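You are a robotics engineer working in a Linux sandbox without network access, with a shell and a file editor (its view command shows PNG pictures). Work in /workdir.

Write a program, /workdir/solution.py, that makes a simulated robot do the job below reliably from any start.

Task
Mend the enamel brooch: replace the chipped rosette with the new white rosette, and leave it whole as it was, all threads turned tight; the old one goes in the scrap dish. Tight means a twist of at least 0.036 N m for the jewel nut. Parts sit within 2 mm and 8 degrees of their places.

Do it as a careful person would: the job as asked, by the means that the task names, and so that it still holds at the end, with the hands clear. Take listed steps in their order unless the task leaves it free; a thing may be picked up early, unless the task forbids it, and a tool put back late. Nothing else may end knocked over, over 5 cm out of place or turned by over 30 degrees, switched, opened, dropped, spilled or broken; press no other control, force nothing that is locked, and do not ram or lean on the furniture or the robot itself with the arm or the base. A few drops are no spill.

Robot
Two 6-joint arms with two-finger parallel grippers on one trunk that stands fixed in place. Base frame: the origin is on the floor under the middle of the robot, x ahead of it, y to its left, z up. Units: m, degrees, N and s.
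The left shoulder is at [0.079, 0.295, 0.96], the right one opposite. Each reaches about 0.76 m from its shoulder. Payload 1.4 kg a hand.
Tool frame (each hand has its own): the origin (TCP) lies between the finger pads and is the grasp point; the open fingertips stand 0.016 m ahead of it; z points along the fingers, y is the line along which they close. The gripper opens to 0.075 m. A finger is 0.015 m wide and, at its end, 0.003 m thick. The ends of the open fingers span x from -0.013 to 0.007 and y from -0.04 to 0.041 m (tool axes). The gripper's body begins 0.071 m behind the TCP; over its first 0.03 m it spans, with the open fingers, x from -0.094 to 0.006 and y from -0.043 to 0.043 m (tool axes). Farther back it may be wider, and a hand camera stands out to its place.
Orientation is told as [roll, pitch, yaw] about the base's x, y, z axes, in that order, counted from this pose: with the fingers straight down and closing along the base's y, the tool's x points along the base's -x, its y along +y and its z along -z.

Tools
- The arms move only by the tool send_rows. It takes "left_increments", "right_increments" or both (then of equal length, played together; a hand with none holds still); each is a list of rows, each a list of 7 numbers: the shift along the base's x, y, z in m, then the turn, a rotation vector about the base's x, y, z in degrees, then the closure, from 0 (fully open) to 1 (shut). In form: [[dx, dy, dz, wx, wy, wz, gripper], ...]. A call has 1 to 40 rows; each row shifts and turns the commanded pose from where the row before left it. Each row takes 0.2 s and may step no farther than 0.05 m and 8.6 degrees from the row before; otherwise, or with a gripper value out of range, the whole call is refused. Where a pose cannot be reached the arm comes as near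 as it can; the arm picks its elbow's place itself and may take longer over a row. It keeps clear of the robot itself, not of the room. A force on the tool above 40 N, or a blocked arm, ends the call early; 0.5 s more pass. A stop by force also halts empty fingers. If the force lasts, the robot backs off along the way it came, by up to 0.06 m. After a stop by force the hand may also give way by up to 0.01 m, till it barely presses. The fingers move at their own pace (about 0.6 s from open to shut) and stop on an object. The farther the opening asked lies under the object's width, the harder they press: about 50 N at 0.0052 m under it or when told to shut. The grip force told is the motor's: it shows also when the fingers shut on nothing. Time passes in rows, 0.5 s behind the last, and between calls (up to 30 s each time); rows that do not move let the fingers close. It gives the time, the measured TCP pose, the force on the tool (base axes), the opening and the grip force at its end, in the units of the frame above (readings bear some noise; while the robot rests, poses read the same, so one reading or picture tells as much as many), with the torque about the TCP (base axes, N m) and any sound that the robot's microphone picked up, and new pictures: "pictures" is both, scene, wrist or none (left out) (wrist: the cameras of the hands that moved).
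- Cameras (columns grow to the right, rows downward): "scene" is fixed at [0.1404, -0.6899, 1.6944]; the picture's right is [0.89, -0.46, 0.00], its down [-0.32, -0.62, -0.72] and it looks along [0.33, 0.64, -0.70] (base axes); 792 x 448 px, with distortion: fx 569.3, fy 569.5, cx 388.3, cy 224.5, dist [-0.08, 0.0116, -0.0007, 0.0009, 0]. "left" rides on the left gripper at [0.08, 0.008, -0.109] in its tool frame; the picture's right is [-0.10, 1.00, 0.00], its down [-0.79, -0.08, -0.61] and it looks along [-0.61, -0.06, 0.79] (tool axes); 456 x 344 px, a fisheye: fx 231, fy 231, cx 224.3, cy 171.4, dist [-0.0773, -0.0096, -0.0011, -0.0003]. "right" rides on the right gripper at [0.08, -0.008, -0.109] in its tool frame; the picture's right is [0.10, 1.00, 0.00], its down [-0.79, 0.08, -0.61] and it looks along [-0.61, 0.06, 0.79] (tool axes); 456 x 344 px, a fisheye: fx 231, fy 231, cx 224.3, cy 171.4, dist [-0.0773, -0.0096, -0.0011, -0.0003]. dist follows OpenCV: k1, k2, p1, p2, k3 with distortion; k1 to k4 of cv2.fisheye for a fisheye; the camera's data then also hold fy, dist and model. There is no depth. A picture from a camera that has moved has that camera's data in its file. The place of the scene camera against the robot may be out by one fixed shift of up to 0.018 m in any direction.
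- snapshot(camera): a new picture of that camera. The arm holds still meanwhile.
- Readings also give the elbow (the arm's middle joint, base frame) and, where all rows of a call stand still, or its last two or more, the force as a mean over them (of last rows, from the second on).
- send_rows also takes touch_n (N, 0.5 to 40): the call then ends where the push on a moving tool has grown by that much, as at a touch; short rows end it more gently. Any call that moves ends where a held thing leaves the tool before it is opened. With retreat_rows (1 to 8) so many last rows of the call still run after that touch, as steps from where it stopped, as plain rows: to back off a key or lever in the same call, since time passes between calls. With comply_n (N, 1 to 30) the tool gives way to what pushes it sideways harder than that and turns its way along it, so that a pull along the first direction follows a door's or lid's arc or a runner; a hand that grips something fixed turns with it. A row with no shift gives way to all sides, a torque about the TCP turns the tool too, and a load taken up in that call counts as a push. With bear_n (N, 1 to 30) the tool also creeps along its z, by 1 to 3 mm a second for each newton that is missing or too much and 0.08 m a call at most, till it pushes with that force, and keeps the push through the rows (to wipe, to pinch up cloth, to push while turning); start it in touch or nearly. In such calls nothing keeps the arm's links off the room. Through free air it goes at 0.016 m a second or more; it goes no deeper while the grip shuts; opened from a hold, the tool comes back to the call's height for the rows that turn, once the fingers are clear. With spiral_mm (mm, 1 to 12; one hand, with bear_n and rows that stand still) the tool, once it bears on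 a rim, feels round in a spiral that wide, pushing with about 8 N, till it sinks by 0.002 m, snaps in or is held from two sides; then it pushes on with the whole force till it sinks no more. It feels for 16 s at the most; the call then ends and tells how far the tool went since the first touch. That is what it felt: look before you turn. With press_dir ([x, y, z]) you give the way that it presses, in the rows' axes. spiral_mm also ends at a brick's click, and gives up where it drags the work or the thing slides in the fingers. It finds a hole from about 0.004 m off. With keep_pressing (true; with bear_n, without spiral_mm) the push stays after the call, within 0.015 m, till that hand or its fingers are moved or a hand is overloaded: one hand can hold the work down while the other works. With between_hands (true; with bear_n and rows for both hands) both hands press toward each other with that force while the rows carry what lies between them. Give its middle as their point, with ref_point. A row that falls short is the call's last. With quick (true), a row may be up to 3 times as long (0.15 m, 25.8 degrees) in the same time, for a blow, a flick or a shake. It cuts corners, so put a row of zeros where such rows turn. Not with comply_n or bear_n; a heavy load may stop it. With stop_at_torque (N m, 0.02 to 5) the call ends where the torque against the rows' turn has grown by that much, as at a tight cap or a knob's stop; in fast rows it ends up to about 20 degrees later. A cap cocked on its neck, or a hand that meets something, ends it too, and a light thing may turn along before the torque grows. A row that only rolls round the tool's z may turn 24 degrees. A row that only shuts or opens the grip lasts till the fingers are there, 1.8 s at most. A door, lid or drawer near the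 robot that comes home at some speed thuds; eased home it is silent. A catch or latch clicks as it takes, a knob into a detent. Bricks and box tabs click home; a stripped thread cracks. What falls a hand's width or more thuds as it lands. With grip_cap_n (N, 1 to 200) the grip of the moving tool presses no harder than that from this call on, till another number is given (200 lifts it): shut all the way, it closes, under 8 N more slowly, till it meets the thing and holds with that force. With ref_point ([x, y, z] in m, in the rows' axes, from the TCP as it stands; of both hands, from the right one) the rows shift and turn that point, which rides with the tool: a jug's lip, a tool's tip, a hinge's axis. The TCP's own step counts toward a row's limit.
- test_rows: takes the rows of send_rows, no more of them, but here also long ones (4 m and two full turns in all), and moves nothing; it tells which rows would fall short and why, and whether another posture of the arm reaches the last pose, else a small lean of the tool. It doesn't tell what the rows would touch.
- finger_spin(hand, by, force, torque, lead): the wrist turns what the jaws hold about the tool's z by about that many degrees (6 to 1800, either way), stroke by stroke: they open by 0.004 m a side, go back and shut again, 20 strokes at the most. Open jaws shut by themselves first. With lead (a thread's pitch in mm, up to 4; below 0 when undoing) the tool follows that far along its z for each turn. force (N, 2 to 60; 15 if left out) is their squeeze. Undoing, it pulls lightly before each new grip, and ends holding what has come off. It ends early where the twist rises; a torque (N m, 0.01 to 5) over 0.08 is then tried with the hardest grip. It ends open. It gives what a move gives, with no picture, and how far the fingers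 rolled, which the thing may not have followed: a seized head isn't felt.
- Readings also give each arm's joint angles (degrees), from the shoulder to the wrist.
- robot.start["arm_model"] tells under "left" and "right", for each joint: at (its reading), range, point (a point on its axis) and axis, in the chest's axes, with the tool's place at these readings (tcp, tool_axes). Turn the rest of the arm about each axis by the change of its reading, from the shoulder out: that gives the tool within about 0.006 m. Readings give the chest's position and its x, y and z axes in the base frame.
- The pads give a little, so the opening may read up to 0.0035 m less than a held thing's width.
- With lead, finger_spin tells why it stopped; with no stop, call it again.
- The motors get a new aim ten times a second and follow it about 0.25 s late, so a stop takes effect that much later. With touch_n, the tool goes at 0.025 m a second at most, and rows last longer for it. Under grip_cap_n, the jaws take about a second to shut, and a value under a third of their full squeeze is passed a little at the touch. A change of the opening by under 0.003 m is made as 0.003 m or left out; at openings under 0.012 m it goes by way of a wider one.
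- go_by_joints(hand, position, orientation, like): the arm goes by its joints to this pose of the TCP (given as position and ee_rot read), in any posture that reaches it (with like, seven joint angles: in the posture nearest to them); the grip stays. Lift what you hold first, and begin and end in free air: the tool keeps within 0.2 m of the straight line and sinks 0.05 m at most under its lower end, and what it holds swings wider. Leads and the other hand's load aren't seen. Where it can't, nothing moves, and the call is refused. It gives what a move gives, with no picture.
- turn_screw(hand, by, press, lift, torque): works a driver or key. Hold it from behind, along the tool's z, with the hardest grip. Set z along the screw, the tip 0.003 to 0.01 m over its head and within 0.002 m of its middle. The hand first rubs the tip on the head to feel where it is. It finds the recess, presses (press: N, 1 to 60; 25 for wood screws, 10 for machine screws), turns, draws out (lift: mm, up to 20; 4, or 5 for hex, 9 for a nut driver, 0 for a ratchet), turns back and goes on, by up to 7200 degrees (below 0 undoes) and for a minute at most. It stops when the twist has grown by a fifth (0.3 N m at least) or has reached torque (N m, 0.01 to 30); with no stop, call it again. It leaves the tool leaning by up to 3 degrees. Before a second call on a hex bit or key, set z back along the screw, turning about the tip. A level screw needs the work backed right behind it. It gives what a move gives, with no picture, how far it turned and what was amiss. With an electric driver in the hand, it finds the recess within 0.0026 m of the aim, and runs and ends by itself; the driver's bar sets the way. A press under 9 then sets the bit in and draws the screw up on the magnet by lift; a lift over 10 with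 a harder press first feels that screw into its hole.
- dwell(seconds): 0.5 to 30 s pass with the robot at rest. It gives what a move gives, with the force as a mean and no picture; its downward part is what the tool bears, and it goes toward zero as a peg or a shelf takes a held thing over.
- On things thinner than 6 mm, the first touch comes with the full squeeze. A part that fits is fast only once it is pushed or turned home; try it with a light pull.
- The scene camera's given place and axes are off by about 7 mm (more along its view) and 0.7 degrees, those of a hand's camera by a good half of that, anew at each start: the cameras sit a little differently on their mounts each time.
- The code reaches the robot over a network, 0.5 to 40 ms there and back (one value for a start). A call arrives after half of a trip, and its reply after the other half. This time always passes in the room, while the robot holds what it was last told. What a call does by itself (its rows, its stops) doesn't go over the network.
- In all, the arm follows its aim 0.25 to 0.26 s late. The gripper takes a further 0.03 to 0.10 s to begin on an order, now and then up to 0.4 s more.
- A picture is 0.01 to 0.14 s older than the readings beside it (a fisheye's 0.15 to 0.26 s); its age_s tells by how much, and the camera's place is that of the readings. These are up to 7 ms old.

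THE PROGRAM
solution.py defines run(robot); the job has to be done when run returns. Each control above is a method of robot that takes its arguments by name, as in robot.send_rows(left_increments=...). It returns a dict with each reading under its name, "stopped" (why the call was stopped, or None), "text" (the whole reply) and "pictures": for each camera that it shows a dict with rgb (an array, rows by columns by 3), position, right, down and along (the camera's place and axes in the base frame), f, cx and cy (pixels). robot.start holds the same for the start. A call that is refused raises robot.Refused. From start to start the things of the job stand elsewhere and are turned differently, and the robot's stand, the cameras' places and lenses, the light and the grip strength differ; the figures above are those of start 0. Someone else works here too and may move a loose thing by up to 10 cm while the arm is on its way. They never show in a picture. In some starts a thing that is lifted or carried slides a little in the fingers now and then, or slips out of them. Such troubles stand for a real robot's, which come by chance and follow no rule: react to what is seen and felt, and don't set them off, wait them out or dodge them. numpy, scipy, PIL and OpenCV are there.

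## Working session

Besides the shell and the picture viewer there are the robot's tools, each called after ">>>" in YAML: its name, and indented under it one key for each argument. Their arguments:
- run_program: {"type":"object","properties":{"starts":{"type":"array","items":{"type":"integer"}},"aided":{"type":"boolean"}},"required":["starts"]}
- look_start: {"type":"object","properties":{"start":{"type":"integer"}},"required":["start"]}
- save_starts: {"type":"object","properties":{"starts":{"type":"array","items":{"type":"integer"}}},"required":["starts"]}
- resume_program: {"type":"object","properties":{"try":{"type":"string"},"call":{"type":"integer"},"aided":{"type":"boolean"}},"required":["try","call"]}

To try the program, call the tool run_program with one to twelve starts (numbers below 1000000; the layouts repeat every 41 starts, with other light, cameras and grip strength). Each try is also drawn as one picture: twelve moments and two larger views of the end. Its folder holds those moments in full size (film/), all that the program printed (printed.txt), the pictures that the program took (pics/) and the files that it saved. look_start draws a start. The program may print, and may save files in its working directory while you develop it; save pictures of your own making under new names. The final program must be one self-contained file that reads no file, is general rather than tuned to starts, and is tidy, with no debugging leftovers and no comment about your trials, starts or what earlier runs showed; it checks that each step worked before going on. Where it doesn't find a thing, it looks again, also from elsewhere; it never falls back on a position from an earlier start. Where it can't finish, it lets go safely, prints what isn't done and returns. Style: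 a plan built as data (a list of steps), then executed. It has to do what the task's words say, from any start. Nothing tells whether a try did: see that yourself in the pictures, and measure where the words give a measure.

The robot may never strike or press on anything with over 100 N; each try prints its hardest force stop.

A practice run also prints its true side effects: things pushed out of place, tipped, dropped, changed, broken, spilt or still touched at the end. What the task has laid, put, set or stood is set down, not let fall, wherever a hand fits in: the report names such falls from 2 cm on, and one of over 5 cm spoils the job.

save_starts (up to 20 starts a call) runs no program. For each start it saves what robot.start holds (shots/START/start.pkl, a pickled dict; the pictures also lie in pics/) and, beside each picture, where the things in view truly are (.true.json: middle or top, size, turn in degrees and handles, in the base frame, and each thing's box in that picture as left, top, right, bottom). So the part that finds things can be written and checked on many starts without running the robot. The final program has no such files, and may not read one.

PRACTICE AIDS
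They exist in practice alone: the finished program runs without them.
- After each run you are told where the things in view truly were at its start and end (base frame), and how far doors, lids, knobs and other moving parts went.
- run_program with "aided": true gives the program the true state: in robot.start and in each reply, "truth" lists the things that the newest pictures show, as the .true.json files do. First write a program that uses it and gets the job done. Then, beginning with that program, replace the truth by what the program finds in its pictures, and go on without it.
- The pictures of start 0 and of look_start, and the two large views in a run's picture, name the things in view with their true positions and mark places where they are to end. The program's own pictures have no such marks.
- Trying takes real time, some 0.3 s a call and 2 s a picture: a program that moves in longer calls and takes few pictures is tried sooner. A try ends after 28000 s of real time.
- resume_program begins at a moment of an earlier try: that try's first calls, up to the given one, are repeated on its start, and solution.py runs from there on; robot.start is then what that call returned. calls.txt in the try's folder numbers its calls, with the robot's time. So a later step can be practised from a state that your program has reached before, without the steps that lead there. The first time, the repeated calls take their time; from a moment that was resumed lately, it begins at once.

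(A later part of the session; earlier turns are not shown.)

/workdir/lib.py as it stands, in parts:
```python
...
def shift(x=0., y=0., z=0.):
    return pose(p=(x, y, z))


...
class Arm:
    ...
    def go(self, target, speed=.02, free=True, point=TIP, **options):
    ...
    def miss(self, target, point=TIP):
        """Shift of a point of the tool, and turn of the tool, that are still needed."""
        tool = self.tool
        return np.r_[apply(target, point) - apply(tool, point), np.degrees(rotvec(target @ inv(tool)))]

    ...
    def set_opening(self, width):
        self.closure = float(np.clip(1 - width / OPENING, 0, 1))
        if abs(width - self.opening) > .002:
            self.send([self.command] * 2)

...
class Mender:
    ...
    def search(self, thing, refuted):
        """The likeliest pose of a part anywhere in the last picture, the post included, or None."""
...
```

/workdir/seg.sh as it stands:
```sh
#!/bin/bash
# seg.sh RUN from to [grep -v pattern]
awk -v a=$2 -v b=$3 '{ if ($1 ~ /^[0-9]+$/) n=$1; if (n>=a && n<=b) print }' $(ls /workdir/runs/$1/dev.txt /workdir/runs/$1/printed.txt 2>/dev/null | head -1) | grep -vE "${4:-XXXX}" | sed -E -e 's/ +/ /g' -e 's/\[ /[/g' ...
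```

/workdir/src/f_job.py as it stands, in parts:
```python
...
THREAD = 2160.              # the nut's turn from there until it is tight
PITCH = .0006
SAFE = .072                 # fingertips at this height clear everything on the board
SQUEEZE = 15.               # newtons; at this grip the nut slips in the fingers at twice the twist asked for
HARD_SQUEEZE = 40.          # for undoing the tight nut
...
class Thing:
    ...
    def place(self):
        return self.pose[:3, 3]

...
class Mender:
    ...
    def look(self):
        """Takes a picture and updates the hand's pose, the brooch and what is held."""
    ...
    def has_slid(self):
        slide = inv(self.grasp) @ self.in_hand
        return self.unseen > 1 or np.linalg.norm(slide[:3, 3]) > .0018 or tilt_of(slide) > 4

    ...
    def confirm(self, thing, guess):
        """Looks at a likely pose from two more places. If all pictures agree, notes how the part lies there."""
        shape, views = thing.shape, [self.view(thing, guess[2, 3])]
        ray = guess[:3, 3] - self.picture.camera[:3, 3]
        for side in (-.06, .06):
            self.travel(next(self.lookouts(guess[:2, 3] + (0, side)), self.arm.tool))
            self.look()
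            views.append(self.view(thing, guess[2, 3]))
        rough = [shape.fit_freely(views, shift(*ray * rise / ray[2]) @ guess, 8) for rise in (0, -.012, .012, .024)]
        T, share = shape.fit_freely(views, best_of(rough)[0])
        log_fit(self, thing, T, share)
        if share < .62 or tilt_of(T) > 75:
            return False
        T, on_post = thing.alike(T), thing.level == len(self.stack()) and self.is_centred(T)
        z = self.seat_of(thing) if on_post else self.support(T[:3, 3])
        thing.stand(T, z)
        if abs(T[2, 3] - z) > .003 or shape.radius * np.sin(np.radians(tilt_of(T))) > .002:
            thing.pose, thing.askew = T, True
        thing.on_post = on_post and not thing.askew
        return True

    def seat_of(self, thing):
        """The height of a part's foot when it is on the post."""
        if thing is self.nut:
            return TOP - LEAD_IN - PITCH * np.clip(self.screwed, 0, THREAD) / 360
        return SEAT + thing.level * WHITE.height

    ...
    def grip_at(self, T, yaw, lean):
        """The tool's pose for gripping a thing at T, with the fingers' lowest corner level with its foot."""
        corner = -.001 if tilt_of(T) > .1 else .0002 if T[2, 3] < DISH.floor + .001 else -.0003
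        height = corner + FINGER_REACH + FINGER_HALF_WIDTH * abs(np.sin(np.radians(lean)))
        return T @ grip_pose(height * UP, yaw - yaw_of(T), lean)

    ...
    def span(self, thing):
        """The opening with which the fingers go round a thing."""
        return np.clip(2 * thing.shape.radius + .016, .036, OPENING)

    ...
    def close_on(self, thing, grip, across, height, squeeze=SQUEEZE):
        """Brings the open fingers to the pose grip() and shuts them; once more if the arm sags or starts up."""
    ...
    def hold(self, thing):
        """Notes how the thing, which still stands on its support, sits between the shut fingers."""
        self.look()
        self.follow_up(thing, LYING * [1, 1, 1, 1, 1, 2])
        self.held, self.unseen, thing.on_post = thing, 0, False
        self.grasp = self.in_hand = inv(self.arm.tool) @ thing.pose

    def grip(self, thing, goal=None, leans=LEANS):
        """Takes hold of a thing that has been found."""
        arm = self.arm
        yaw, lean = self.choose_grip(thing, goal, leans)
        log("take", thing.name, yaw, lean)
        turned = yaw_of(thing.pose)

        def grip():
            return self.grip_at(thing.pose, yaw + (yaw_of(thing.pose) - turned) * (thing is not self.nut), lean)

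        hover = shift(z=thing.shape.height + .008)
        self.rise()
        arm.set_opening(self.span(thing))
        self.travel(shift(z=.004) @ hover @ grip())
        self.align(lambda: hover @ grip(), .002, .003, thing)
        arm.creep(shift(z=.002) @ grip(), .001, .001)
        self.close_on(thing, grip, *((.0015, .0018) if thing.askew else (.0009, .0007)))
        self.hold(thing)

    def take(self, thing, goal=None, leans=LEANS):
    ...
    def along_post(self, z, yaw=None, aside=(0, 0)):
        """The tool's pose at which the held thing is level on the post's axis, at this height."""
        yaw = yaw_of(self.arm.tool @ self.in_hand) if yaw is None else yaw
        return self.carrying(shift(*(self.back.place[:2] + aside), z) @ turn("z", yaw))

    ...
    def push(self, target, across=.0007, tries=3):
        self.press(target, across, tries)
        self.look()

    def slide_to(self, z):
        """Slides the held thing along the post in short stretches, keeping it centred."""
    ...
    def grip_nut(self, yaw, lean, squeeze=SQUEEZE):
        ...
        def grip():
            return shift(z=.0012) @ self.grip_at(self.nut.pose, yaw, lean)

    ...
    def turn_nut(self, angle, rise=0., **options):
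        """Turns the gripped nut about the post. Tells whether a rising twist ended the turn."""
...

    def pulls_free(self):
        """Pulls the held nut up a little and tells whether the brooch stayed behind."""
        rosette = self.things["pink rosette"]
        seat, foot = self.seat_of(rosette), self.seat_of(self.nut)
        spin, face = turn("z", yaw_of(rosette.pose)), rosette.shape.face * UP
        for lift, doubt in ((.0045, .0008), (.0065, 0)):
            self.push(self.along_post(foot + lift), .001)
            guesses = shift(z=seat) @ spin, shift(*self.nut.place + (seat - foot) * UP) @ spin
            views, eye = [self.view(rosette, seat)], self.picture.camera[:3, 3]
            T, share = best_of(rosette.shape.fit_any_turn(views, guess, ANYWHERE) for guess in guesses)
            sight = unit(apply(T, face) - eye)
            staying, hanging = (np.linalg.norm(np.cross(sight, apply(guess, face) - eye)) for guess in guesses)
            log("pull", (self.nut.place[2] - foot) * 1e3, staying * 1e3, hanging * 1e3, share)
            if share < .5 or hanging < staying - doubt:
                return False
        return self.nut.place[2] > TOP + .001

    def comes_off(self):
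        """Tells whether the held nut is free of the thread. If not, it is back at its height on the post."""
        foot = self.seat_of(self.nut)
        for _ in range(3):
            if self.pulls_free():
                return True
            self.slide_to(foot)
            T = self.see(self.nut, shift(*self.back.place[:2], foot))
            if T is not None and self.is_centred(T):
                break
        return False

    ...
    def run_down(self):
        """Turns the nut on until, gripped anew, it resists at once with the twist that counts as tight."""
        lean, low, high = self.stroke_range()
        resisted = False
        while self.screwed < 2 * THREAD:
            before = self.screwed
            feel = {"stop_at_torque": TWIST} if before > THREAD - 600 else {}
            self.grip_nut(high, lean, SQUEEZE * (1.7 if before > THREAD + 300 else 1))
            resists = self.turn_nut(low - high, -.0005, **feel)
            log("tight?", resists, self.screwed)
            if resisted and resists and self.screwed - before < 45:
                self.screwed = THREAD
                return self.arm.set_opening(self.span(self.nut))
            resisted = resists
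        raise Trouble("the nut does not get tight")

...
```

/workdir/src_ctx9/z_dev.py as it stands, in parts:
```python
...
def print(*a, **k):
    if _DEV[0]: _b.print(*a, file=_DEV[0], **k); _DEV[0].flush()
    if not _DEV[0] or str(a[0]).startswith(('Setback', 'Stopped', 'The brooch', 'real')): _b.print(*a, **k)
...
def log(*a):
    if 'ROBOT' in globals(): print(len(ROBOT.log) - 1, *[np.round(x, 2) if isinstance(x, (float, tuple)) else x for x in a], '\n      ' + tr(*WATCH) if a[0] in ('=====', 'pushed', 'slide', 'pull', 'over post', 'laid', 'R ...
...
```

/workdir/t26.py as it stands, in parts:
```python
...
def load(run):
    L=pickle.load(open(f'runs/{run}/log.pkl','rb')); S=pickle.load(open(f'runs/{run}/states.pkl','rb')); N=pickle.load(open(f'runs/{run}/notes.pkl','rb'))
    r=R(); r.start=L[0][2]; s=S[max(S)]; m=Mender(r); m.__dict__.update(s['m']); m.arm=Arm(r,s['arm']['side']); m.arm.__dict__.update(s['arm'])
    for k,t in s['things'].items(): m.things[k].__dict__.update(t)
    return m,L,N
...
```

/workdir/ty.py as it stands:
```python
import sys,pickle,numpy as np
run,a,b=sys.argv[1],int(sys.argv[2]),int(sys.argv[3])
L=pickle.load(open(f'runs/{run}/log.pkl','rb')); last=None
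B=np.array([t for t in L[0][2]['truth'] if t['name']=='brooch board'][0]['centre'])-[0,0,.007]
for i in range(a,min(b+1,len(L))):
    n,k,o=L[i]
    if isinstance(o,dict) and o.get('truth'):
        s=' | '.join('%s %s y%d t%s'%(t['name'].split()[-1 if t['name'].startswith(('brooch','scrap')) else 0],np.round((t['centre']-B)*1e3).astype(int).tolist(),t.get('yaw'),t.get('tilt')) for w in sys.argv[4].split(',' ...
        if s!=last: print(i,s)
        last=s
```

```bash
cd /workdir; ./seg.sh 039_start177 700 768 "TEXT|fit back|jewel \[" 150 | grep -E "look|TURN|tight|regrip|fit"
```

```text
701 look True 1.00 tip [0.71 -0.04 50.23] tilt 26.0 yaw 86.2 open 35.9 jump [0.1 -0.3 -0.09] 
703 TURN -120.0 gone -119.9 screwed 1429 tip [2.39 -2.99 49.9 ] F [-1.2 -0.5 -0.2] T [0.03 0. 0.05] open 12.5 grip 15.5 cmd-q [0.16 -0.19 0.6 -0.75 0.
703 tight? False 1428.62 
706 look True 0.99 tip [0.33 0.23 50.14] tilt 25.8 yaw 86.3 open 36.4 jump [-0.48 0.17 0.14] 
708 TURN -120.0 gone -120.0 screwed 1549 tip [1.94 -2.01 49.46] F [0.3 -0.8 -0.8] T [-0.01 0.02 -0.01] open 13.3 grip 14.4 cmd-q [0.13 -0.01 0.25 -0.5
708 tight? False 1548.58 
711 look True 0.99 tip [0.34 0.29 50.06] tilt 25.8 yaw 86.3 open 36.1 jump [0.05 0.02 0.23] 
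713 TURN -120.0 gone -119.9 screwed 1668 tip [2.67 -2.88 50.67] F [-1.9 -1.4 -0.2] T [0. -0.04 0. ] open 12.5 grip 12.2 cmd-q [0.12 -0.31 0.77 -0.83 -
713 tight? False 1668.45 
716 look True 0.99 tip [-0.12 0.22 49.82] tilt 25.9 yaw 86.2 open 35.6 jump [0.19 0.37 -0.29] 
720 look True 1.00 tip [1.44 -0.39 48.98] tilt 26.2 yaw 85.9 open 35.6 jump [0.19 0.22 0.13] 
722 TURN -120.0 gone -120.1 screwed 1789 tip [1.02 -3.17 49.06] F [1.1 0.5 0.2] T [0.01 0.03 0. ] open 13.0 grip 15.0 cmd-q [0.17 -0.18 0.52 -0.72 0.4
722 tight? False 1788.54 
725 look True 1.00 tip [-0.04 0.26 50.2 ] tilt 25.8 yaw 86.3 open 35.9 jump [-0.33 -0.54 0.05] 
728 look True 1.00 tip [1.15 -1.83 49.85] tilt 25.2 yaw 86.5 open 35.9 jump [0.85 -0.32 -0.11] 
730 TURN -120.0 gone -120.3 screwed 1909 tip [0.81 -2.26 50.23] F [0.4 -0.2 0.6] T [0.01 -0.04 0. ] open 13.0 grip 14.1 cmd-q [0.1 -0.52 1.16 -1.17 -0
730 tight? False 1908.87 
733 look True 1.00 tip [-0.03 0.33 49.66] tilt 25.9 yaw 86.0 open 36.1 jump [0.39 -0.23 -0.28] 
735 look True 1.00 tip [0.82 -0.96 49.41] tilt 25.5 yaw 86.4 open 36.1 jump [0.27 -0.44 0.13] 
737 TURN -120.0 gone -120.1 screwed 2029 tip [1.36 -2.2 47.92] F [1. 0.8 0.2] T [0.01 0.01 0.02] open 12.5 grip 16.2 cmd-q [0.09 -0.16 0.48 -0.71 -0.2
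737 tight? False 2028.95 
740 look True 1.00 tip [-0.13 0.9 49.2 ] tilt 25.8 yaw 86.2 open 36.4 jump [-0.44 0.35 0.02] 
742 look True 0.99 tip [0.66 -0.34 49.18] tilt 25.8 yaw 86.2 open 36.4 jump [0.21 -0.16 0.16] 
744 TURN -120.0 gone -119.9 screwed 2149 tip [2.7 -3.29 49.09] F [-2.2 -1. -0.2] T [-0.02 -0.05 0.05] open 13.0 grip 14.7 cmd-q [0.14 -0.41 0.98 -1.08
744 tight? False 2148.8 
747 look True 1.00 tip [0.25 -0.44 48.97] tilt 25.8 yaw 86.1 open 36.1 jump [-0.17 0.01 0.07] 
750 TURN -120.0 gone -81.7 screwed 2230 tip [2.13 -2.36 49.03] F [-0.7 -0.2 -0.1] T [-0.02 0.03 0.03] open 12.5 grip 11.9 cmd-q [0.04 0.18 0.1 0. 0.18
750 tight? True 2230.47 
753 look True 1.00 tip [0.15 -0.02 48.26] tilt 26.0 yaw 86.2 open 35.6 jump [0.18 0.45 0.39] 
755 look True 1.00 tip [1.7 -2.48 48.58] tilt 26.4 yaw 86.3 open 35.6 jump [1. -0.57 -0.42] 
757 look True 0.99 tip [0.4 0.25 48.68] tilt 26.6 yaw 86.6 open 35.6 jump [-1.15 0.71 0.61] 
761 look True 1.00 tip [1.43 -0.82 48.63] tilt 26.6 yaw 86.5 open 35.6 jump [-0.49 0.26 0.16] 
764 TURN -120.0 gone -2.4 screwed 2233 tip [0.77 -2.07 48.04] F [0.1 0.1 -0.4] T [-0.01 0. 0.02] open 13.0 grip 15.0 cmd-q [0.06 0.2 0.03 -0.06 0.13 0
764 tight? True 2232.83 
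768 look True 1.00 tip [-2.61 0.54 71.5 ] tilt 14.0 yaw 0.1 open 35.9 jump [2.53 2.5 -0.12] 
768 fit new rosette [0.26 0.18 26.98] yaw -6.1 tilt 0.1 share 1.000 
768 fit pink rosette [0.36 0.32 32.56] yaw 19.9 tilt 0.1 share 1.000 
768 fit yellow rosette [-0.32 0.14 38.17] yaw 40.6 tilt 0.1 share 0.950 
768 fit jewel nut [-0.04 0.05 43.78] yaw 72.4 tilt 0.0 share 0.964 
```

```bash
cd /workdir; python3 ty.py 039_start145 440 580 "jewel,yellow,pink,new,brooch back" | awk 'NR%1==0' | cut -c1-170 | tail -32; grep -E "=====|take|laid|pushed|pull" runs/039_start145/dev.txt | grep -v "^    " | tail -22 | cut -c1-80 | tr '\n' ';'
```

```text
511 jewel [31, 59, 6] y36 t0 | yellow [1, -1, 41] y-86 t0 | pink [1, -1, 35] y-85 t0 | new [1, -1, 30] y-85 t0 | back [-11, -1, 32] y-90 t0
530 jewel [31, 58, 6] y36 t0 | yellow [1, -1, 41] y-86 t0 | pink [1, -1, 35] y-85 t0 | new [1, -1, 30] y-85 t0 | back [-11, -1, 32] y-90 t0
532 jewel [31, 58, 76] y36 t0 | yellow [1, -1, 41] y-86 t0 | pink [1, -1, 35] y-85 t0 | new [1, -1, 30] y-85 t0 | back [-11, -1, 32] y-90 t0
533 jewel [1, -1, 75] y51 t0 | yellow [1, -1, 41] y-86 t0 | pink [1, -1, 35] y-85 t0 | new [1, -1, 30] y-85 t0 | back [-11, -1, 32] y-90 t0
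535 jewel [1, -1, 70] y52 t0 | yellow [1, -1, 41] y-86 t0 | pink [1, -1, 35] y-85 t0 | new [1, -1, 30] y-85 t0 | back [-11, -1, 32] y-90 t0
536 jewel [1, -1, 64] y52 t1 | yellow [1, -1, 41] y-86 t0 | pink [1, -1, 35] y-85 t0 | new [1, -1, 30] y-85 t0 | back [-11, -1, 32] y-90 t0
537 jewel [3, -2, 61] y52 t1 | yellow [1, -1, 41] y-86 t0 | pink [1, -1, 35] y-85 t0 | new [1, -1, 30] y-85 t0 | back [-11, -1, 32] y-90 t0
538 jewel [1, -1, 61] y52 t1 | yellow [1, -1, 41] y-86 t0 | pink [1, -1, 35] y-85 t0 | new [1, -1, 30] y-85 t0 | back [-11, -1, 32] y-90 t0
539 jewel [2, -2, 59] y52 t1 | yellow [1, -1, 41] y-86 t0 | pink [1, -1, 35] y-85 t0 | new [1, -1, 30] y-85 t0 | back [-11, -1, 32] y-90 t0
540 jewel [0, 0, 57] y51 t2 | yellow [1, -1, 41] y-86 t0 | pink [1, -1, 35] y-85 t0 | new [1, -1, 30] y-85 t0 | back [-11, -1, 32] y-90 t0
541 jewel [2, -1, 62] y52 t1 | yellow [1, -1, 41] y-86 t0 | pink [1, -1, 35] y-85 t0 | new [1, -1, 30] y-85 t0 | back [-11, -1, 32] y-90 t0
542 jewel [0, -1, 58] y52 t2 | yellow [1, -1, 41] y-86 t0 | pink [1, -1, 35] y-85 t0 | new [1, -1, 30] y-85 t0 | back [-11, -1, 32] y-90 t0
543 jewel [2, -2, 58] y52 t1 | yellow [1, -1, 41] y-86 t0 | pink [1, -1, 35] y-85 t0 | new [1, -1, 30] y-85 t0 | back [-11, -1, 32] y-90 t0
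545 jewel [1, -1, 58] y52 t1 | yellow [1, -1, 41] y-86 t0 | pink [1, -1, 35] y-85 t0 | new [1, -1, 30] y-85 t0 | back [-11, -1, 32] y-90 t0
546 jewel [1, -1, 59] y51 t1 | yellow [1, -1, 41] y-86 t0 | pink [1, -1, 35] y-85 t0 | new [1, -1, 30] y-85 t0 | back [-11, -1, 32] y-90 t0
551 jewel [1, 0, 59] y51 t2 | yellow [1, -1, 41] y-86 t0 | pink [1, -1, 35] y-85 t0 | new [1, -1, 30] y-85 t0 | back [-11, -1, 32] y-90 t0
553 jewel [1, -1, 59] y51 t1 | yellow [1, -1, 41] y-86 t0 | pink [1, -1, 35] y-85 t0 | new [1, -1, 30] y-85 t0 | back [-11, -1, 32] y-90 t0
555 jewel [3, -1, 56] y51 t1 | yellow [1, -1, 41] y-86 t0 | pink [1, -1, 35] y-85 t0 | new [1, -1, 30] y-85 t0 | back [-11, -1, 32] y-90 t0
556 jewel [2, -1, 55] y65 t3 | yellow [2, -1, 42] y-52 t3 | pink [1, -1, 36] y-52 t3 | new [1, 0, 31] y-79 t3 | back [-11, -1, 34] y-89 t3
557 jewel [2, -1, 55] y66 t3 | yellow [2, -1, 42] y-52 t3 | pink [1, -1, 36] y-52 t3 | new [1, 0, 31] y-79 t3 | back [-11, -1, 34] y-89 t3
561 jewel [0, -1, 54] y-52 t1 | yellow [0, -1, 42] y-55 t1 | pink [0, 0, 36] y-55 t1 | new [0, 0, 30] y-82 t1 | back [-11, 0, 33] y-91 t1
562 jewel [0, 0, 56] y-52 t1 | yellow [0, 0, 43] y-54 t1 | pink [0, 0, 38] y-54 t1 | new [0, 0, 32] y-81 t1 | back [-11, 0, 35] y-91 t1
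563 jewel [0, 0, 58] y-52 t1 | yellow [0, 0, 45] y-54 t1 | pink [0, 0, 39] y-54 t1 | new [0, 0, 33] y-81 t1 | back [-11, 0, 36] y-91 t1
564 jewel [0, 0, 58] y-52 t1 | yellow [1, 0, 45] y-54 t1 | pink [1, 0, 40] y-54 t1 | new [1, 1, 34] y-81 t1 | back [-11, 0, 37] y-90 t1
565 jewel [0, 0, 59] y-52 t1 | yellow [1, 0, 46] y-53 t1 | pink [1, 0, 40] y-53 t1 | new [1, 1, 35] y-81 t1 | back [-11, 0, 37] y-90 t1
566 jewel [0, 1, 61] y-51 t1 | yellow [1, 1, 48] y-53 t1 | pink [1, 0, 42] y-53 t1 | new [1, 1, 37] y-80 t1 | back [-11, 1, 39] y-90 t1
568 jewel [0, 1, 61] y-51 t1 | yellow [1, 0, 48] y-53 t1 | pink [1, 0, 42] y-53 t1 | new [1, 1, 37] y-80 t1 | back [-11, 1, 39] y-90 t1
569 jewel [0, 1, 61] y-51 t1 | yellow [1, 0, 48] y-53 t1 | pink [1, 0, 42] y-53 t1 | new [1, 1, 36] y-80 t1 | back [-11, 1, 39] y-90 t1
570 jewel [0, 0, 56] y-51 t0 | yellow [1, 0, 43] y-53 t0 | pink [1, 0, 38] y-53 t0 | new [1, 1, 32] y-81 t0 | back [-11, 0, 35] y-90 t0
571 jewel [0, 0, 56] y-52 t0 | yellow [1, 0, 43] y-53 t0 | pink [1, 0, 38] y-53 t0 | new [1, 1, 32] y-81 t0 | back [-11, 0, 35] y-90 t0
572 jewel [1, 0, 56] y-52 t1 | yellow [1, 0, 43] y-53 t1 | pink [1, 0, 38] y-53 t1 | new [1, 1, 32] y-81 t1 | back [-11, 0, 35] y-90 t1
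574 jewel [0, 0, 54] y-52 t0 | yellow [0, 0, 41] y-54 t0 | pink [0, 0, 35] y-54 t0 | new [0, 0, 30] y-81 t0 | back [-11, 0, 32] y-90 t0
259 take chipped rosette -9.14 0 ;325 ===== thread_on new rosette ;325 take new rosette -12.6 0 ;372 pushed [ 0.45  0.11 44.42] ;390 laid True [-0.41 -0.63  0.  ] -4.0 ;390 ===== thread_on pink rosette ;390 take pink rosette -23.55 0 ;456 pushed [ 0.68 -0.47 44.88] ;468 laid True [0.04 0.13 5.6 ] -5.94 ;468 ===== thread_on yellow rosette ;468 take yellow rosette -24.41 0 ;503 pushed [ 0.03 -0.16 45.3 ] ;513 laid True [-0.3   0.15 11.2 ] -5.06 ;513 ===== screw_on jewel nut ;513 take jewel nut -15.0 10 ;560 pushed [ 0.39 -0.3  46.35] ;567 pull 5.5 3.91 0.43 1.0 ;577 ===== tighten jewel nut ;739 take new rosette -15.27 0 ;768 take pink rosette -0.93 0 ;830 take yellow rosette -28.18 0 ;919 ===== inspect ;
```

```bash
cd /workdir; python3 ty.py 039_start161 600 665 "jewel,yellow,pink,new,brooch back" | cut -c1-170 | tail -14; grep -E "=====|take|laid|pushed|pull" runs/039_start161/dev.txt | grep -v "^    " | tail -12 | cut -c1-80 | tr '\n' ';'; echo; ./seg.sh 039_start147 590 635 "TEXT|fit back|jewel \[" 150
```

```text
636 jewel [1, -1, 59] y54 t0 | yellow [1, 0, 41] y-84 t0 | pink [1, 1, 35] y-86 t0 | new [1, 1, 30] y-86 t0 | back [-11, 0, 32] y-90 t0
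637 jewel [2, -2, 59] y54 t0 | yellow [1, 0, 41] y-84 t0 | pink [1, 1, 35] y-86 t0 | new [1, 1, 30] y-86 t0 | back [-11, 0, 32] y-90 t0
639 jewel [1, 0, 59] y54 t0 | yellow [1, 0, 41] y-84 t0 | pink [1, 1, 35] y-86 t0 | new [1, 1, 30] y-86 t0 | back [-11, 0, 32] y-90 t0
641 jewel [3, 0, 58] y54 t1 | yellow [1, 0, 41] y-84 t0 | pink [1, 1, 35] y-86 t0 | new [1, 1, 30] y-86 t0 | back [-11, 0, 32] y-90 t0
642 jewel [1, 0, 56] y53 t1 | yellow [1, 0, 42] y-71 t1 | pink [0, 0, 37] y-69 t1 | new [0, 0, 31] y-69 t1 | back [-11, 0, 34] y-90 t1
643 jewel [1, 0, 54] y54 t1 | yellow [0, 1, 41] y-70 t1 | pink [0, 0, 35] y-69 t1 | new [0, 0, 30] y-69 t1 | back [-11, 0, 33] y-90 t1
647 jewel [0, -1, 54] y-56 t1 | yellow [0, 0, 41] y-72 t1 | pink [0, 0, 36] y-70 t1 | new [0, 0, 30] y-71 t1 | back [-11, 0, 33] y-91 t1
648 jewel [0, 0, 55] y-56 t0 | yellow [0, 1, 42] y-71 t0 | pink [0, 0, 37] y-69 t0 | new [0, 0, 31] y-70 t0 | back [-11, 0, 34] y-90 t0
649 jewel [0, 0, 56] y-56 t0 | yellow [0, 1, 43] y-71 t0 | pink [0, 0, 37] y-69 t0 | new [0, 0, 32] y-70 t0 | back [-11, 0, 34] y-90 t0
650 jewel [0, 0, 58] y-56 t0 | yellow [0, 1, 45] y-71 t0 | pink [0, 0, 39] y-69 t0 | new [0, 0, 34] y-70 t0 | back [-11, 0, 36] y-90 t0
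651 jewel [0, 0, 58] y-56 t0 | yellow [0, 1, 45] y-71 t0 | pink [0, 0, 39] y-69 t0 | new [0, 0, 34] y-69 t0 | back [-11, 0, 36] y-90 t0
653 jewel [0, -1, 54] y-56 t0 | yellow [0, 0, 41] y-71 t0 | pink [0, 0, 35] y-69 t0 | new [0, 0, 30] y-69 t0 | back [-11, -1, 32] y-90 t0
654 jewel [1, -1, 54] y-56 t0 | yellow [0, 0, 41] y-71 t0 | pink [0, 0, 35] y-69 t0 | new [0, 0, 30] y-69 t0 | back [-11, -1, 32] y-90 t0
658 jewel [0, -1, 54] y-56 t0 | yellow [0, 0, 41] y-71 t0 | pink [0, 0, 35] y-69 t0 | new [0, 0, 30] y-69 t0 | back [-11, -1, 32] y-90 t0
542 ===== thread_on yellow rosette ;542 take yellow rosette 31.32 14 ;581 pushed [ 0.44  0.98 45.32] ;591 laid True [-0.65 -0.74 11.2 ] -5.75 ;591 ===== screw_on jewel nut ;591 take jewel nut 0.0 22 ;646 pushed [ 0.73 -0.13 48.1 ] ;652 pull 4.33 2.77 0.4 1.0 ;661 ===== tighten jewel nut ;878 take new rosette 37.44 14 ;926 take yellow rosette 26.51 14 ;1014 ===== inspect ;
598 look True 1.00 tip [-0.32 0.02 53.72] tilt 24.9 yaw 26.3 open 12.5 jump [-0.26 -0.6 -0.4 ] 
598 fit jewel nut [-0.63 0.17 49.29] yaw 131.0 tilt 0.9 share 1.000 in hand [2.06 0.2 3.93] 
598 miss [1.88 1.36 3.21 -0.62 -0.6 -0.52] 
604 look True 1.00 tip [-0.2 0.19 56.64] tilt 25.0 yaw 26.4 open 12.5 jump [0.28 -0.25 -0.52] 
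604 fit jewel nut [-0.12 0.06 52.23] yaw 131.1 tilt 0.6 share 0.400 in hand [1.85 -0.22 4.01] 
604 miss [1.76 1.2 0.28 -0.51 -0.46 -0.55] 
609 look True 1.00 tip [-0.13 0.19 56.68] tilt 25.1 yaw 26.4 open 12.5 jump [0. 0.15 -0.1 ] 
609 fit jewel nut [0.08 -0. 52.27] yaw 131.1 tilt 0.7 share 0.429 in hand [1.78 -0.34 4.04] 
609 miss [1.68 1.18 0.25 -0.6 -0.4 -0.57] 
614 look True 1.00 tip [-0.12 0.13 56.84] tilt 25.2 yaw 26.3 open 12.5 jump [0.7 -0.52 -0.17] 
614 fit jewel nut [0.14 -0.04 52.42] yaw 131.0 tilt 0.8 share 0.400 in hand [1.74 -0.35 4.06] 
614 miss [1.67 1.23 0.09 -0.78 -0.33 -0.53] 
619 look True 1.00 tip [0.04 0.38 56.79] tilt 25.2 yaw 25.9 open 12.5 jump [-0.09 0.07 -0.14] 
619 fit jewel nut [0.27 0.37 52.38] yaw 130.6 tilt 0.8 share 0.333 in hand [1.69 -0.18 4.07] 
619 miss [1.51 0.99 0.14 -0.77 -0.38 -0.15] 
624 look True 1.00 tip [0.07 0.36 56.81] tilt 25.1 yaw 25.9 open 12.5 jump [0.18 -0.16 -0. ] 
624 fit jewel nut [0.31 0.3 52.4 ] yaw 130.7 tilt 0.8 share 0.333 in hand [1.69 -0.24 4.07] 
624 miss [1.48 1.01 0.12 -0.71 -0.39 -0.15] 
Setback: the hand does not get to its place
628 RECOVER 
633 look True 1.00 tip [0.47 1.3 56.21] tilt 24.0 yaw 26.7 open 12.5 jump [0.52 -0.37 0.18] 
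633 fit jewel nut [0.34 1.29 51.78] yaw 131.2 tilt 1.2 share 0.667 in hand [1.91 0.06 4. ] 
633 pull 4.39 3.67 0.42 1.0 
```

```bash
cd /workdir; python3 ty.py 039_start164 646 660 "jewel,yellow,brooch back" | cut -c1-170; cat > t31.py <<'E'
# true nut path between 'over post' and 'pushed'
import pickle,glob,re,sys,numpy as np
for d in sorted(sum((glob.glob('runs/%s_start*'%r) for r in sys.argv[1:]),[])):
    try: T=open(d+'/dev.txt').read()
    except: continue
    if '===== screw_on' not in T: continue
    T=T[T.index('===== screw_on'):]
    a=re.search(r'^(\d+) over post',T,re.M); b=re.search(r'^(\d+) pushed',T,re.M)
    if not a or not b: continue
    L=pickle.load(open(d+'/log.pkl','rb'))
    b0=np.array([t for t in L[0][2]['truth'] if t['name']=='brooch board'][0]['centre'])-[0,0,.007]
    s=''
    for i in range(int(a[1]),int(b[1])):
        tr={t['name']:t for t in L[i][2].get('truth',[]) if 'centre' in t}
        if 'jewel nut' in tr and 'yellow rosette' in tr:
            n,y,k=tr['jewel nut'],tr['yellow rosette'],tr['brooch back']
            s+=' | n%s y%d b%d/t%d'%(str(np.round((n['centre']-b0)*1e3).astype(int).tolist()).replace(' ',''),y['yaw']+90,round((k['centre'][2]-b0[2])*1e3),k['tilt'])
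    print(d[5:].replace('_start','/'),s); del L
E
python3 t31.py 033 039
```

```text
646 jewel [1, 0, 58] y28 t1 | yellow [0, -1, 41] y-85 t0 | back [-11, -1, 32] y-90 t0
648 jewel [3, -1, 58] y28 t1 | yellow [0, -1, 41] y-85 t0 | back [-11, -1, 32] y-90 t0
649 jewel [4, 1, 56] y49 t6 | yellow [3, 0, 43] y-89 t6 | back [-10, 0, 35] y-90 t6
651 jewel [4, 0, 56] y49 t6 | yellow [3, 0, 43] y-89 t6 | back [-10, 0, 35] y-90 t6
653 jewel [-1, -4, 56] y-61 t6 | yellow [0, -2, 44] y-91 t6 | back [-11, -1, 35] y-91 t6
654 jewel [0, -3, 59] y-61 t5 | yellow [1, -2, 46] y-89 t5 | back [-11, -1, 38] y-90 t5
655 jewel [0, -2, 60] y-61 t5 | yellow [1, -1, 48] y-89 t5 | back [-11, 0, 39] y-90 t5
656 jewel [0, -2, 61] y-61 t5 | yellow [1, -1, 48] y-90 t5 | back [-11, 0, 40] y-90 t5
657 jewel [1, -1, 61] y-61 t5 | yellow [1, 0, 48] y-92 t5 | back [-10, 1, 40] y-92 t5
658 jewel [1, -1, 61] y-61 t5 | yellow [1, 0, 48] y-92 t5 | back [-10, 1, 40] y-93 t5
660 jewel [1, -3, 61] y-61 t5 | yellow [1, -2, 48] y-94 t5 | back [-10, 0, 39] y-95 t5
033/113  | n[0,0,59] y4 b37/t0 | n[0,-1,54] y4 b32/t0 | n[0,0,54] y4 b32/t0 | n[0,0,54] y4 b32/t0 | n[0,0,54] y4 b32/t0
033/120  | n[1,1,59] y5 b38/t2 | n[1,2,56] y5 b35/t3 | n[1,1,55] y5 b33/t3 | n[1,1,55] y5 b33/t3 | n[1,1,55] y5 b33/t3 | n[1,1,55] y5 b33/t2
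033/123  | n[0,-1,59] y5 b32/t0 | n[1,1,58] y5 b32/t0 | n[0,0,55] y8 b34/t1 | n[0,0,54] y8 b32/t0 | n[0,0,54] y8 b32/t0
033/125  | n[1,-1,59] y5 b32/t0 | n[1,-1,57] y5 b32/t0 | n[1,-1,55] y7 b33/t2 | n[1,-1,54] y7 b33/t1 | n[1,-1,54] y7 b33/t1 | n[1,-1,54] y7 b33/t1
033/126  | n[1,0,59] y3 b32/t0 | n[0,-1,55] y3 b32/t0 | n[1,0,54] y3 b33/t1 | n[1,0,54] y3 b33/t1 | n[1,0,54] y3 b33/t1 | n[1,0,54] y3 b33/t1
033/128  | n[1,-1,59] y4 b32/t0 | n[0,0,54] y4 b33/t1 | n[0,0,54] y4 b33/t1 | n[0,0,54] y4 b33/t1 | n[0,0,54] y4 b32/t0
033/133  | n[-2,-1,59] y6 b32/t0 | n[0,0,54] y5 b33/t1 | n[0,0,54] y5 b33/t1 | n[1,0,54] y5 b33/t1 | n[1,0,54] y5 b33/t1
033/135  | n[0,1,59] y6 b32/t0 | n[0,0,54] y5 b33/t0 | n[0,0,54] y5 b32/t0 | n[0,0,54] y5 b32/t0 | n[0,0,54] y5 b32/t0
033/136  | n[1,1,58] y7 b32/t0 | n[0,0,55] y7 b32/t0 | n[0,0,54] y7 b32/t0 | n[0,0,54] y7 b32/t0 | n[0,0,54] y7 b32/t0
033/140  | n[0,0,59] y5 b32/t0 | n[0,-1,55] y4 b33/t2 | n[1,-1,55] y4 b33/t2 | n[1,-1,55] y4 b33/t2 | n[1,-1,55] y4 b33/t2
039/139  | n[1,0,59] y8 b32/t0 | n[1,0,57] y5 b35/t2 | n[0,0,54] y5 b33/t1 | n[0,0,54] y5 b33/t1 | n[0,0,54] y5 b33/t1 | n[0,0,54] y5 b32/t1
039/141  | n[1,0,58] y4 b36/t1 | n[1,0,54] y4 b33/t1 | n[0,0,54] y4 b32/t0 | n[0,0,54] y4 b32/t0 | n[0,0,54] y4 b32/t0
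039/143  | n[1,-1,58] y4 b32/t0 | n[0,-1,55] y4 b33/t2 | n[0,-1,55] y5 b33/t2 | n[0,-1,55] y4 b33/t2 | n[0,-1,55] y4 b33/t2
039/145  | n[1,-1,59] y4 b32/t0 | n[3,-1,56] y4 b32/t0 | n[2,-1,55] y38 b34/t3 | n[2,-1,55] y38 b34/t3 | n[2,-1,55] y38 b34/t3 | n[2,-1,55] y38 b34/t3
039/149  | n[1,1,59] y4 b32/t0 | n[2,0,57] y4 b32/t0 | n[0,-1,56] y1 b34/t1 | n[0,-1,54] y1 b33/t1 | n[0,-1,54] y1 b33/t1 | n[0,-1,54] y1 b33/t1
039/150  | n[1,1,59] y6 b32/t0 | n[0,0,54] y7 b33/t1 | n[0,0,54] y7 b33/t1 | n[1,0,54] y7 b33/t1 | n[1,0,54] y7 b33/t1
039/154  | n[1,0,58] y6 b32/t0 | n[0,0,54] y6 b33/t1 | n[1,0,54] y6 b33/t1 | n[1,0,54] y6 b33/t1 | n[1,0,54] y6 b33/t1
039/161  | n[1,0,59] y6 b32/t0 | n[3,0,58] y6 b32/t0 | n[1,0,56] y19 b34/t1 | n[1,0,54] y20 b33/t1 | n[1,0,54] y20 b33/t1 | n[1,0,54] y20 b33/t1
039/164  | n[1,0,58] y5 b32/t0 | n[3,-1,58] y5 b32/t0 | n[4,1,56] y1 b35/t6 | n[4,1,56] y1 b35/t6 | n[4,0,56] y1 b35/t6
039/174  | n[0,-1,58] y6 b32/t0 | n[2,-2,56] y7 b34/t4 | n[1,-1,55] y7 b34/t3 | n[2,-1,55] y7 b34/t3 | n[2,-1,55] y7 b34/t3
039/177  | n[0,0,58] y7 b32/t0 | n[1,-1,58] y7 b37/t2 | n[0,-2,55] y8 b33/t2 | n[0,-2,55] y8 b33/t2 | n[0,-2,55] y8 b33/t2
```

```bash
cd /workdir; python3 - <<'E'
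def sub(f,a,b):
    s=open(f).read(); assert s.count(a)==1,(f,a,s.count(a)); open(f,'w').write(s.replace(a,b))
F='src/f_job.py'
sub(F,'''PITCH = .0006
''','''PITCH = .0006
FLATS = .0129               # the fingers shut further than this on the nut's flats, but not on its corners
''')
sub(F,'''        self.close_on(thing, grip, *((.0015, .0018) if thing.askew else (.0009, .0007)))
        self.hold(thing)
''','''        tolerances = (.0015, .0018) if thing.askew else (.0009, .0007)
        self.close_on(thing, grip, *tolerances)
        for swing in (15, -30):
            if thing is self.nut and arm.opening > FLATS:       # held by its corners it might roll
                log("corners", arm.opening * 1e3)
                yaw += swing
                arm.set_opening(self.span(thing))
                arm.go(shift(z=.003) @ grip(), free=False)
                self.close_on(thing, grip, *tolerances)
        self.hold(thing)
''')
sub(F,'''    def pulls_free(self):
        """Pulls the held nut up a little and tells whether the brooch stayed behind."""
''','''    def pulls_free(self, start):
        """Pulls the held nut up a little from this tool pose and tells whether the brooch stayed behind."""
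''')
sub(F,'''        for lift, doubt in ((.0045, .0008), (.0065, 0)):
            self.push(self.along_post(foot + lift), .001)
''','''        for lift, doubt in ((.0035, .0008), (.0058, 0)):
            self.push(shift(z=lift) @ start, .001)
''')
sub(F,'''        foot = self.seat_of(self.nut)
        for _ in range(3):
            if self.pulls_free():
                return True
            self.slide_to(foot)
            T = self.see''','''        self.look()
        foot = self.seat_of(self.nut)
        start = shift(z=foot - self.nut.place[2]) @ self.arm.tool if self.has_slid() else self.along_post(foot)
        for _ in range(3):
            if self.pulls_free(start):
                return True
            for patience in np.linspace(.0007, .002, 6):
                if self.arm.miss(start, self.in_hand[:3, 3])[2] < -patience:
                    self.push(start)
            T = self.see''')
sub(F,"return shift(z=.0012) @ self.grip_at(self.nut.pose, yaw, lean)","return shift(z=.0016) @ self.grip_at(self.nut.pose, yaw, lean)")
sub(F,"resists = self.turn_nut(low - high, -.0005, **feel)","resists = self.turn_nut(low - high, .0003, **feel)")
E
./build.sh; grep -n "is_centred(thing.pose, .003)" src/f_job.py; sed -n '/def grip(self/,/def take/p' src/f_job.py
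```

```text
505:        if self.is_centred(thing.pose, .003):
599:            if thing is self.nut and self.is_centred(thing.pose, .003) and thing.place[2] < TOP + .006:
    def grip(self, thing, goal=None, leans=LEANS):
        """Takes hold of a thing that has been found."""
        arm = self.arm
        yaw, lean = self.choose_grip(thing, goal, leans)
        log("take", thing.name, yaw, lean)
        turned = yaw_of(thing.pose)

        def grip():
            return self.grip_at(thing.pose, yaw + (yaw_of(thing.pose) - turned) * (thing is not self.nut), lean)

        hover = shift(z=thing.shape.height + .008)
        self.rise()
        arm.set_opening(self.span(thing))
        self.travel(shift(z=.004) @ hover @ grip())
        self.align(lambda: hover @ grip(), .002, .003, thing)
        arm.creep(shift(z=.002) @ grip(), .001, .001)
        tolerances = (.0015, .0018) if thing.askew else (.0009, .0007)
        self.close_on(thing, grip, *tolerances)
        for swing in (15, -30):
            if thing is self.nut and arm.opening > FLATS:       # held by its corners it might roll
                log("corners", arm.opening * 1e3)
                yaw += swing
                arm.set_opening(self.span(thing))
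                arm.go(shift(z=.003) @ grip(), free=False)
                self.close_on(thing, grip, *tolerances)
        self.hold(thing)

    def take(self, thing, goal=None, leans=LEANS):
```

```bash
cd /workdir; cat > t32.py <<'E'
import glob,re,sys
for d in sorted(sum((glob.glob('runs/%s_start*'%r) for r in sys.argv[1:]),[])):
    try: T=open(d+'/dev.txt').read().split('\n')
    except: continue
    out=[]
    for i,l in enumerate(T):
        m=re.search(r'^(\d+) tight\? (\w+) (\S+)',l)
        if m and float(m[3])>2000:
            j=re.search(r'jewel \[(.*?)\] y(\S+) t(\S+)',T[i+1]); b=re.search(r'back \[(.*?)\] y(\S+) t(\S+)',T[i+1])
            t=[k for k in T[max(i-8,0):i] if ' TURN ' in k][-1]
            o=re.search(r'T \[(.*?)\] open (\S+)',t)
            out.append('%s%.0f n%s b%s o%s'%(m[2][0],float(m[3]),j and j[2],b and b[2],o[2]))
    if out: print(d[5:].replace('_start','/'),' | '.join(out))
E
python3 t32.py 039
```

```text
039/139 F2085 n106 b-91 o12.6 | T2147 n44 b-91 o12.6 | T2165 n43 b-91 o12.6
039/141 F2094 n85 b-90 o12.5 | T2177 n1 b-90 o12.5 | T2181 n-3 b-91 o12.9 | T2162 n3 b-90 o12.5 | T2165 n-1 b-91 o12.9
039/143 F2105 n30 b-91 o12.5 | T2166 n-31 b-90 o12.5 | T2184 n-34 b-89 o12.5
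039/145 F2094 n130 b-91 o12.6 | T2165 n60 b-90 o12.6 | T2197 n54 b-89 o12.6 | T2158 n52 b-90 o12.6 | T2162 n51 b-91 o12.9
039/147 F2069 n141 b-91 o12.5 | F2159 n50 b-92 o12.5 | T2170 n39 b-91 o12.5 | T2181 n39 b-91 o12.5
039/149 F2084 n149 b-90 o12.5 | T2188 n45 b-90 o12.5 | T2202 n44 b-91 o12.5 | T2194 n34 b-89 o12.5 | T2199 n32 b-91 o13.3
039/150 F2083 n105 b-91 o12.5 | T2157 n32 b-90 o12.5 | T2160 n28 b-91 o13.2
039/154 F2061 n166 b-91 o12.5 | T2189 n39 b-91 o12.9 | T2192 n39 b-91 o13.2
039/161 F2030 n-131 b-91 o13.2 | F2150 n121 b-91 o12.5 | T2270 n38 b-92 o12.5 | T2298 n39 b-90 o12.5 | T2142 n51 b-90 o12.5 | T2158 n50 b-91 o12.5
039/174 F2032 n-175 b-91 o13.3 | F2152 n65 b-91 o12.6 | T2167 n51 b-91 o13.3 | T2169 n49 b-91 o12.6 | T2192 n31 b-91 o12.6 | T2214 n32 b-89 o12.6 | T2137 n44 b-90 o12.6 | T2146 n41 b-91 o12.6 | F2200 n25 b-92 o12.6 | T2228 n26 b-89 o12.6 | T2260 n23 b-91 o12.6
039/177 F2029 n124 b-91 o12.5 | F2149 n5 b-91 o13.0 | T2230 n-59 b-91 o12.5 | T2233 n-60 b-91 o13.0 | T2168 n-65 b-91 o12.5 | T2169 n-66 b-91 o12.5 | T2165 n-63 b-90 o12.5 | T2167 n-64 b-91 o12.7
```

```bash
cd /workdir; grep -il "crack" runs/03*/dev.txt | head; grep -h "TEXT" runs/039_start*/dev.txt | sed -E 's/TEXT [0-9]+//; s/[0-9.]+/N/g' | cut -c1-110 | sort | uniq -c | sort -rn | head
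```

```text
     20     stopped in row N (right hand): the torque grew by the amount asked; the commanded pose is now the measured
     20     stopped in row N (left hand): the torque grew by the amount asked; the commanded pose is now the measured 
```

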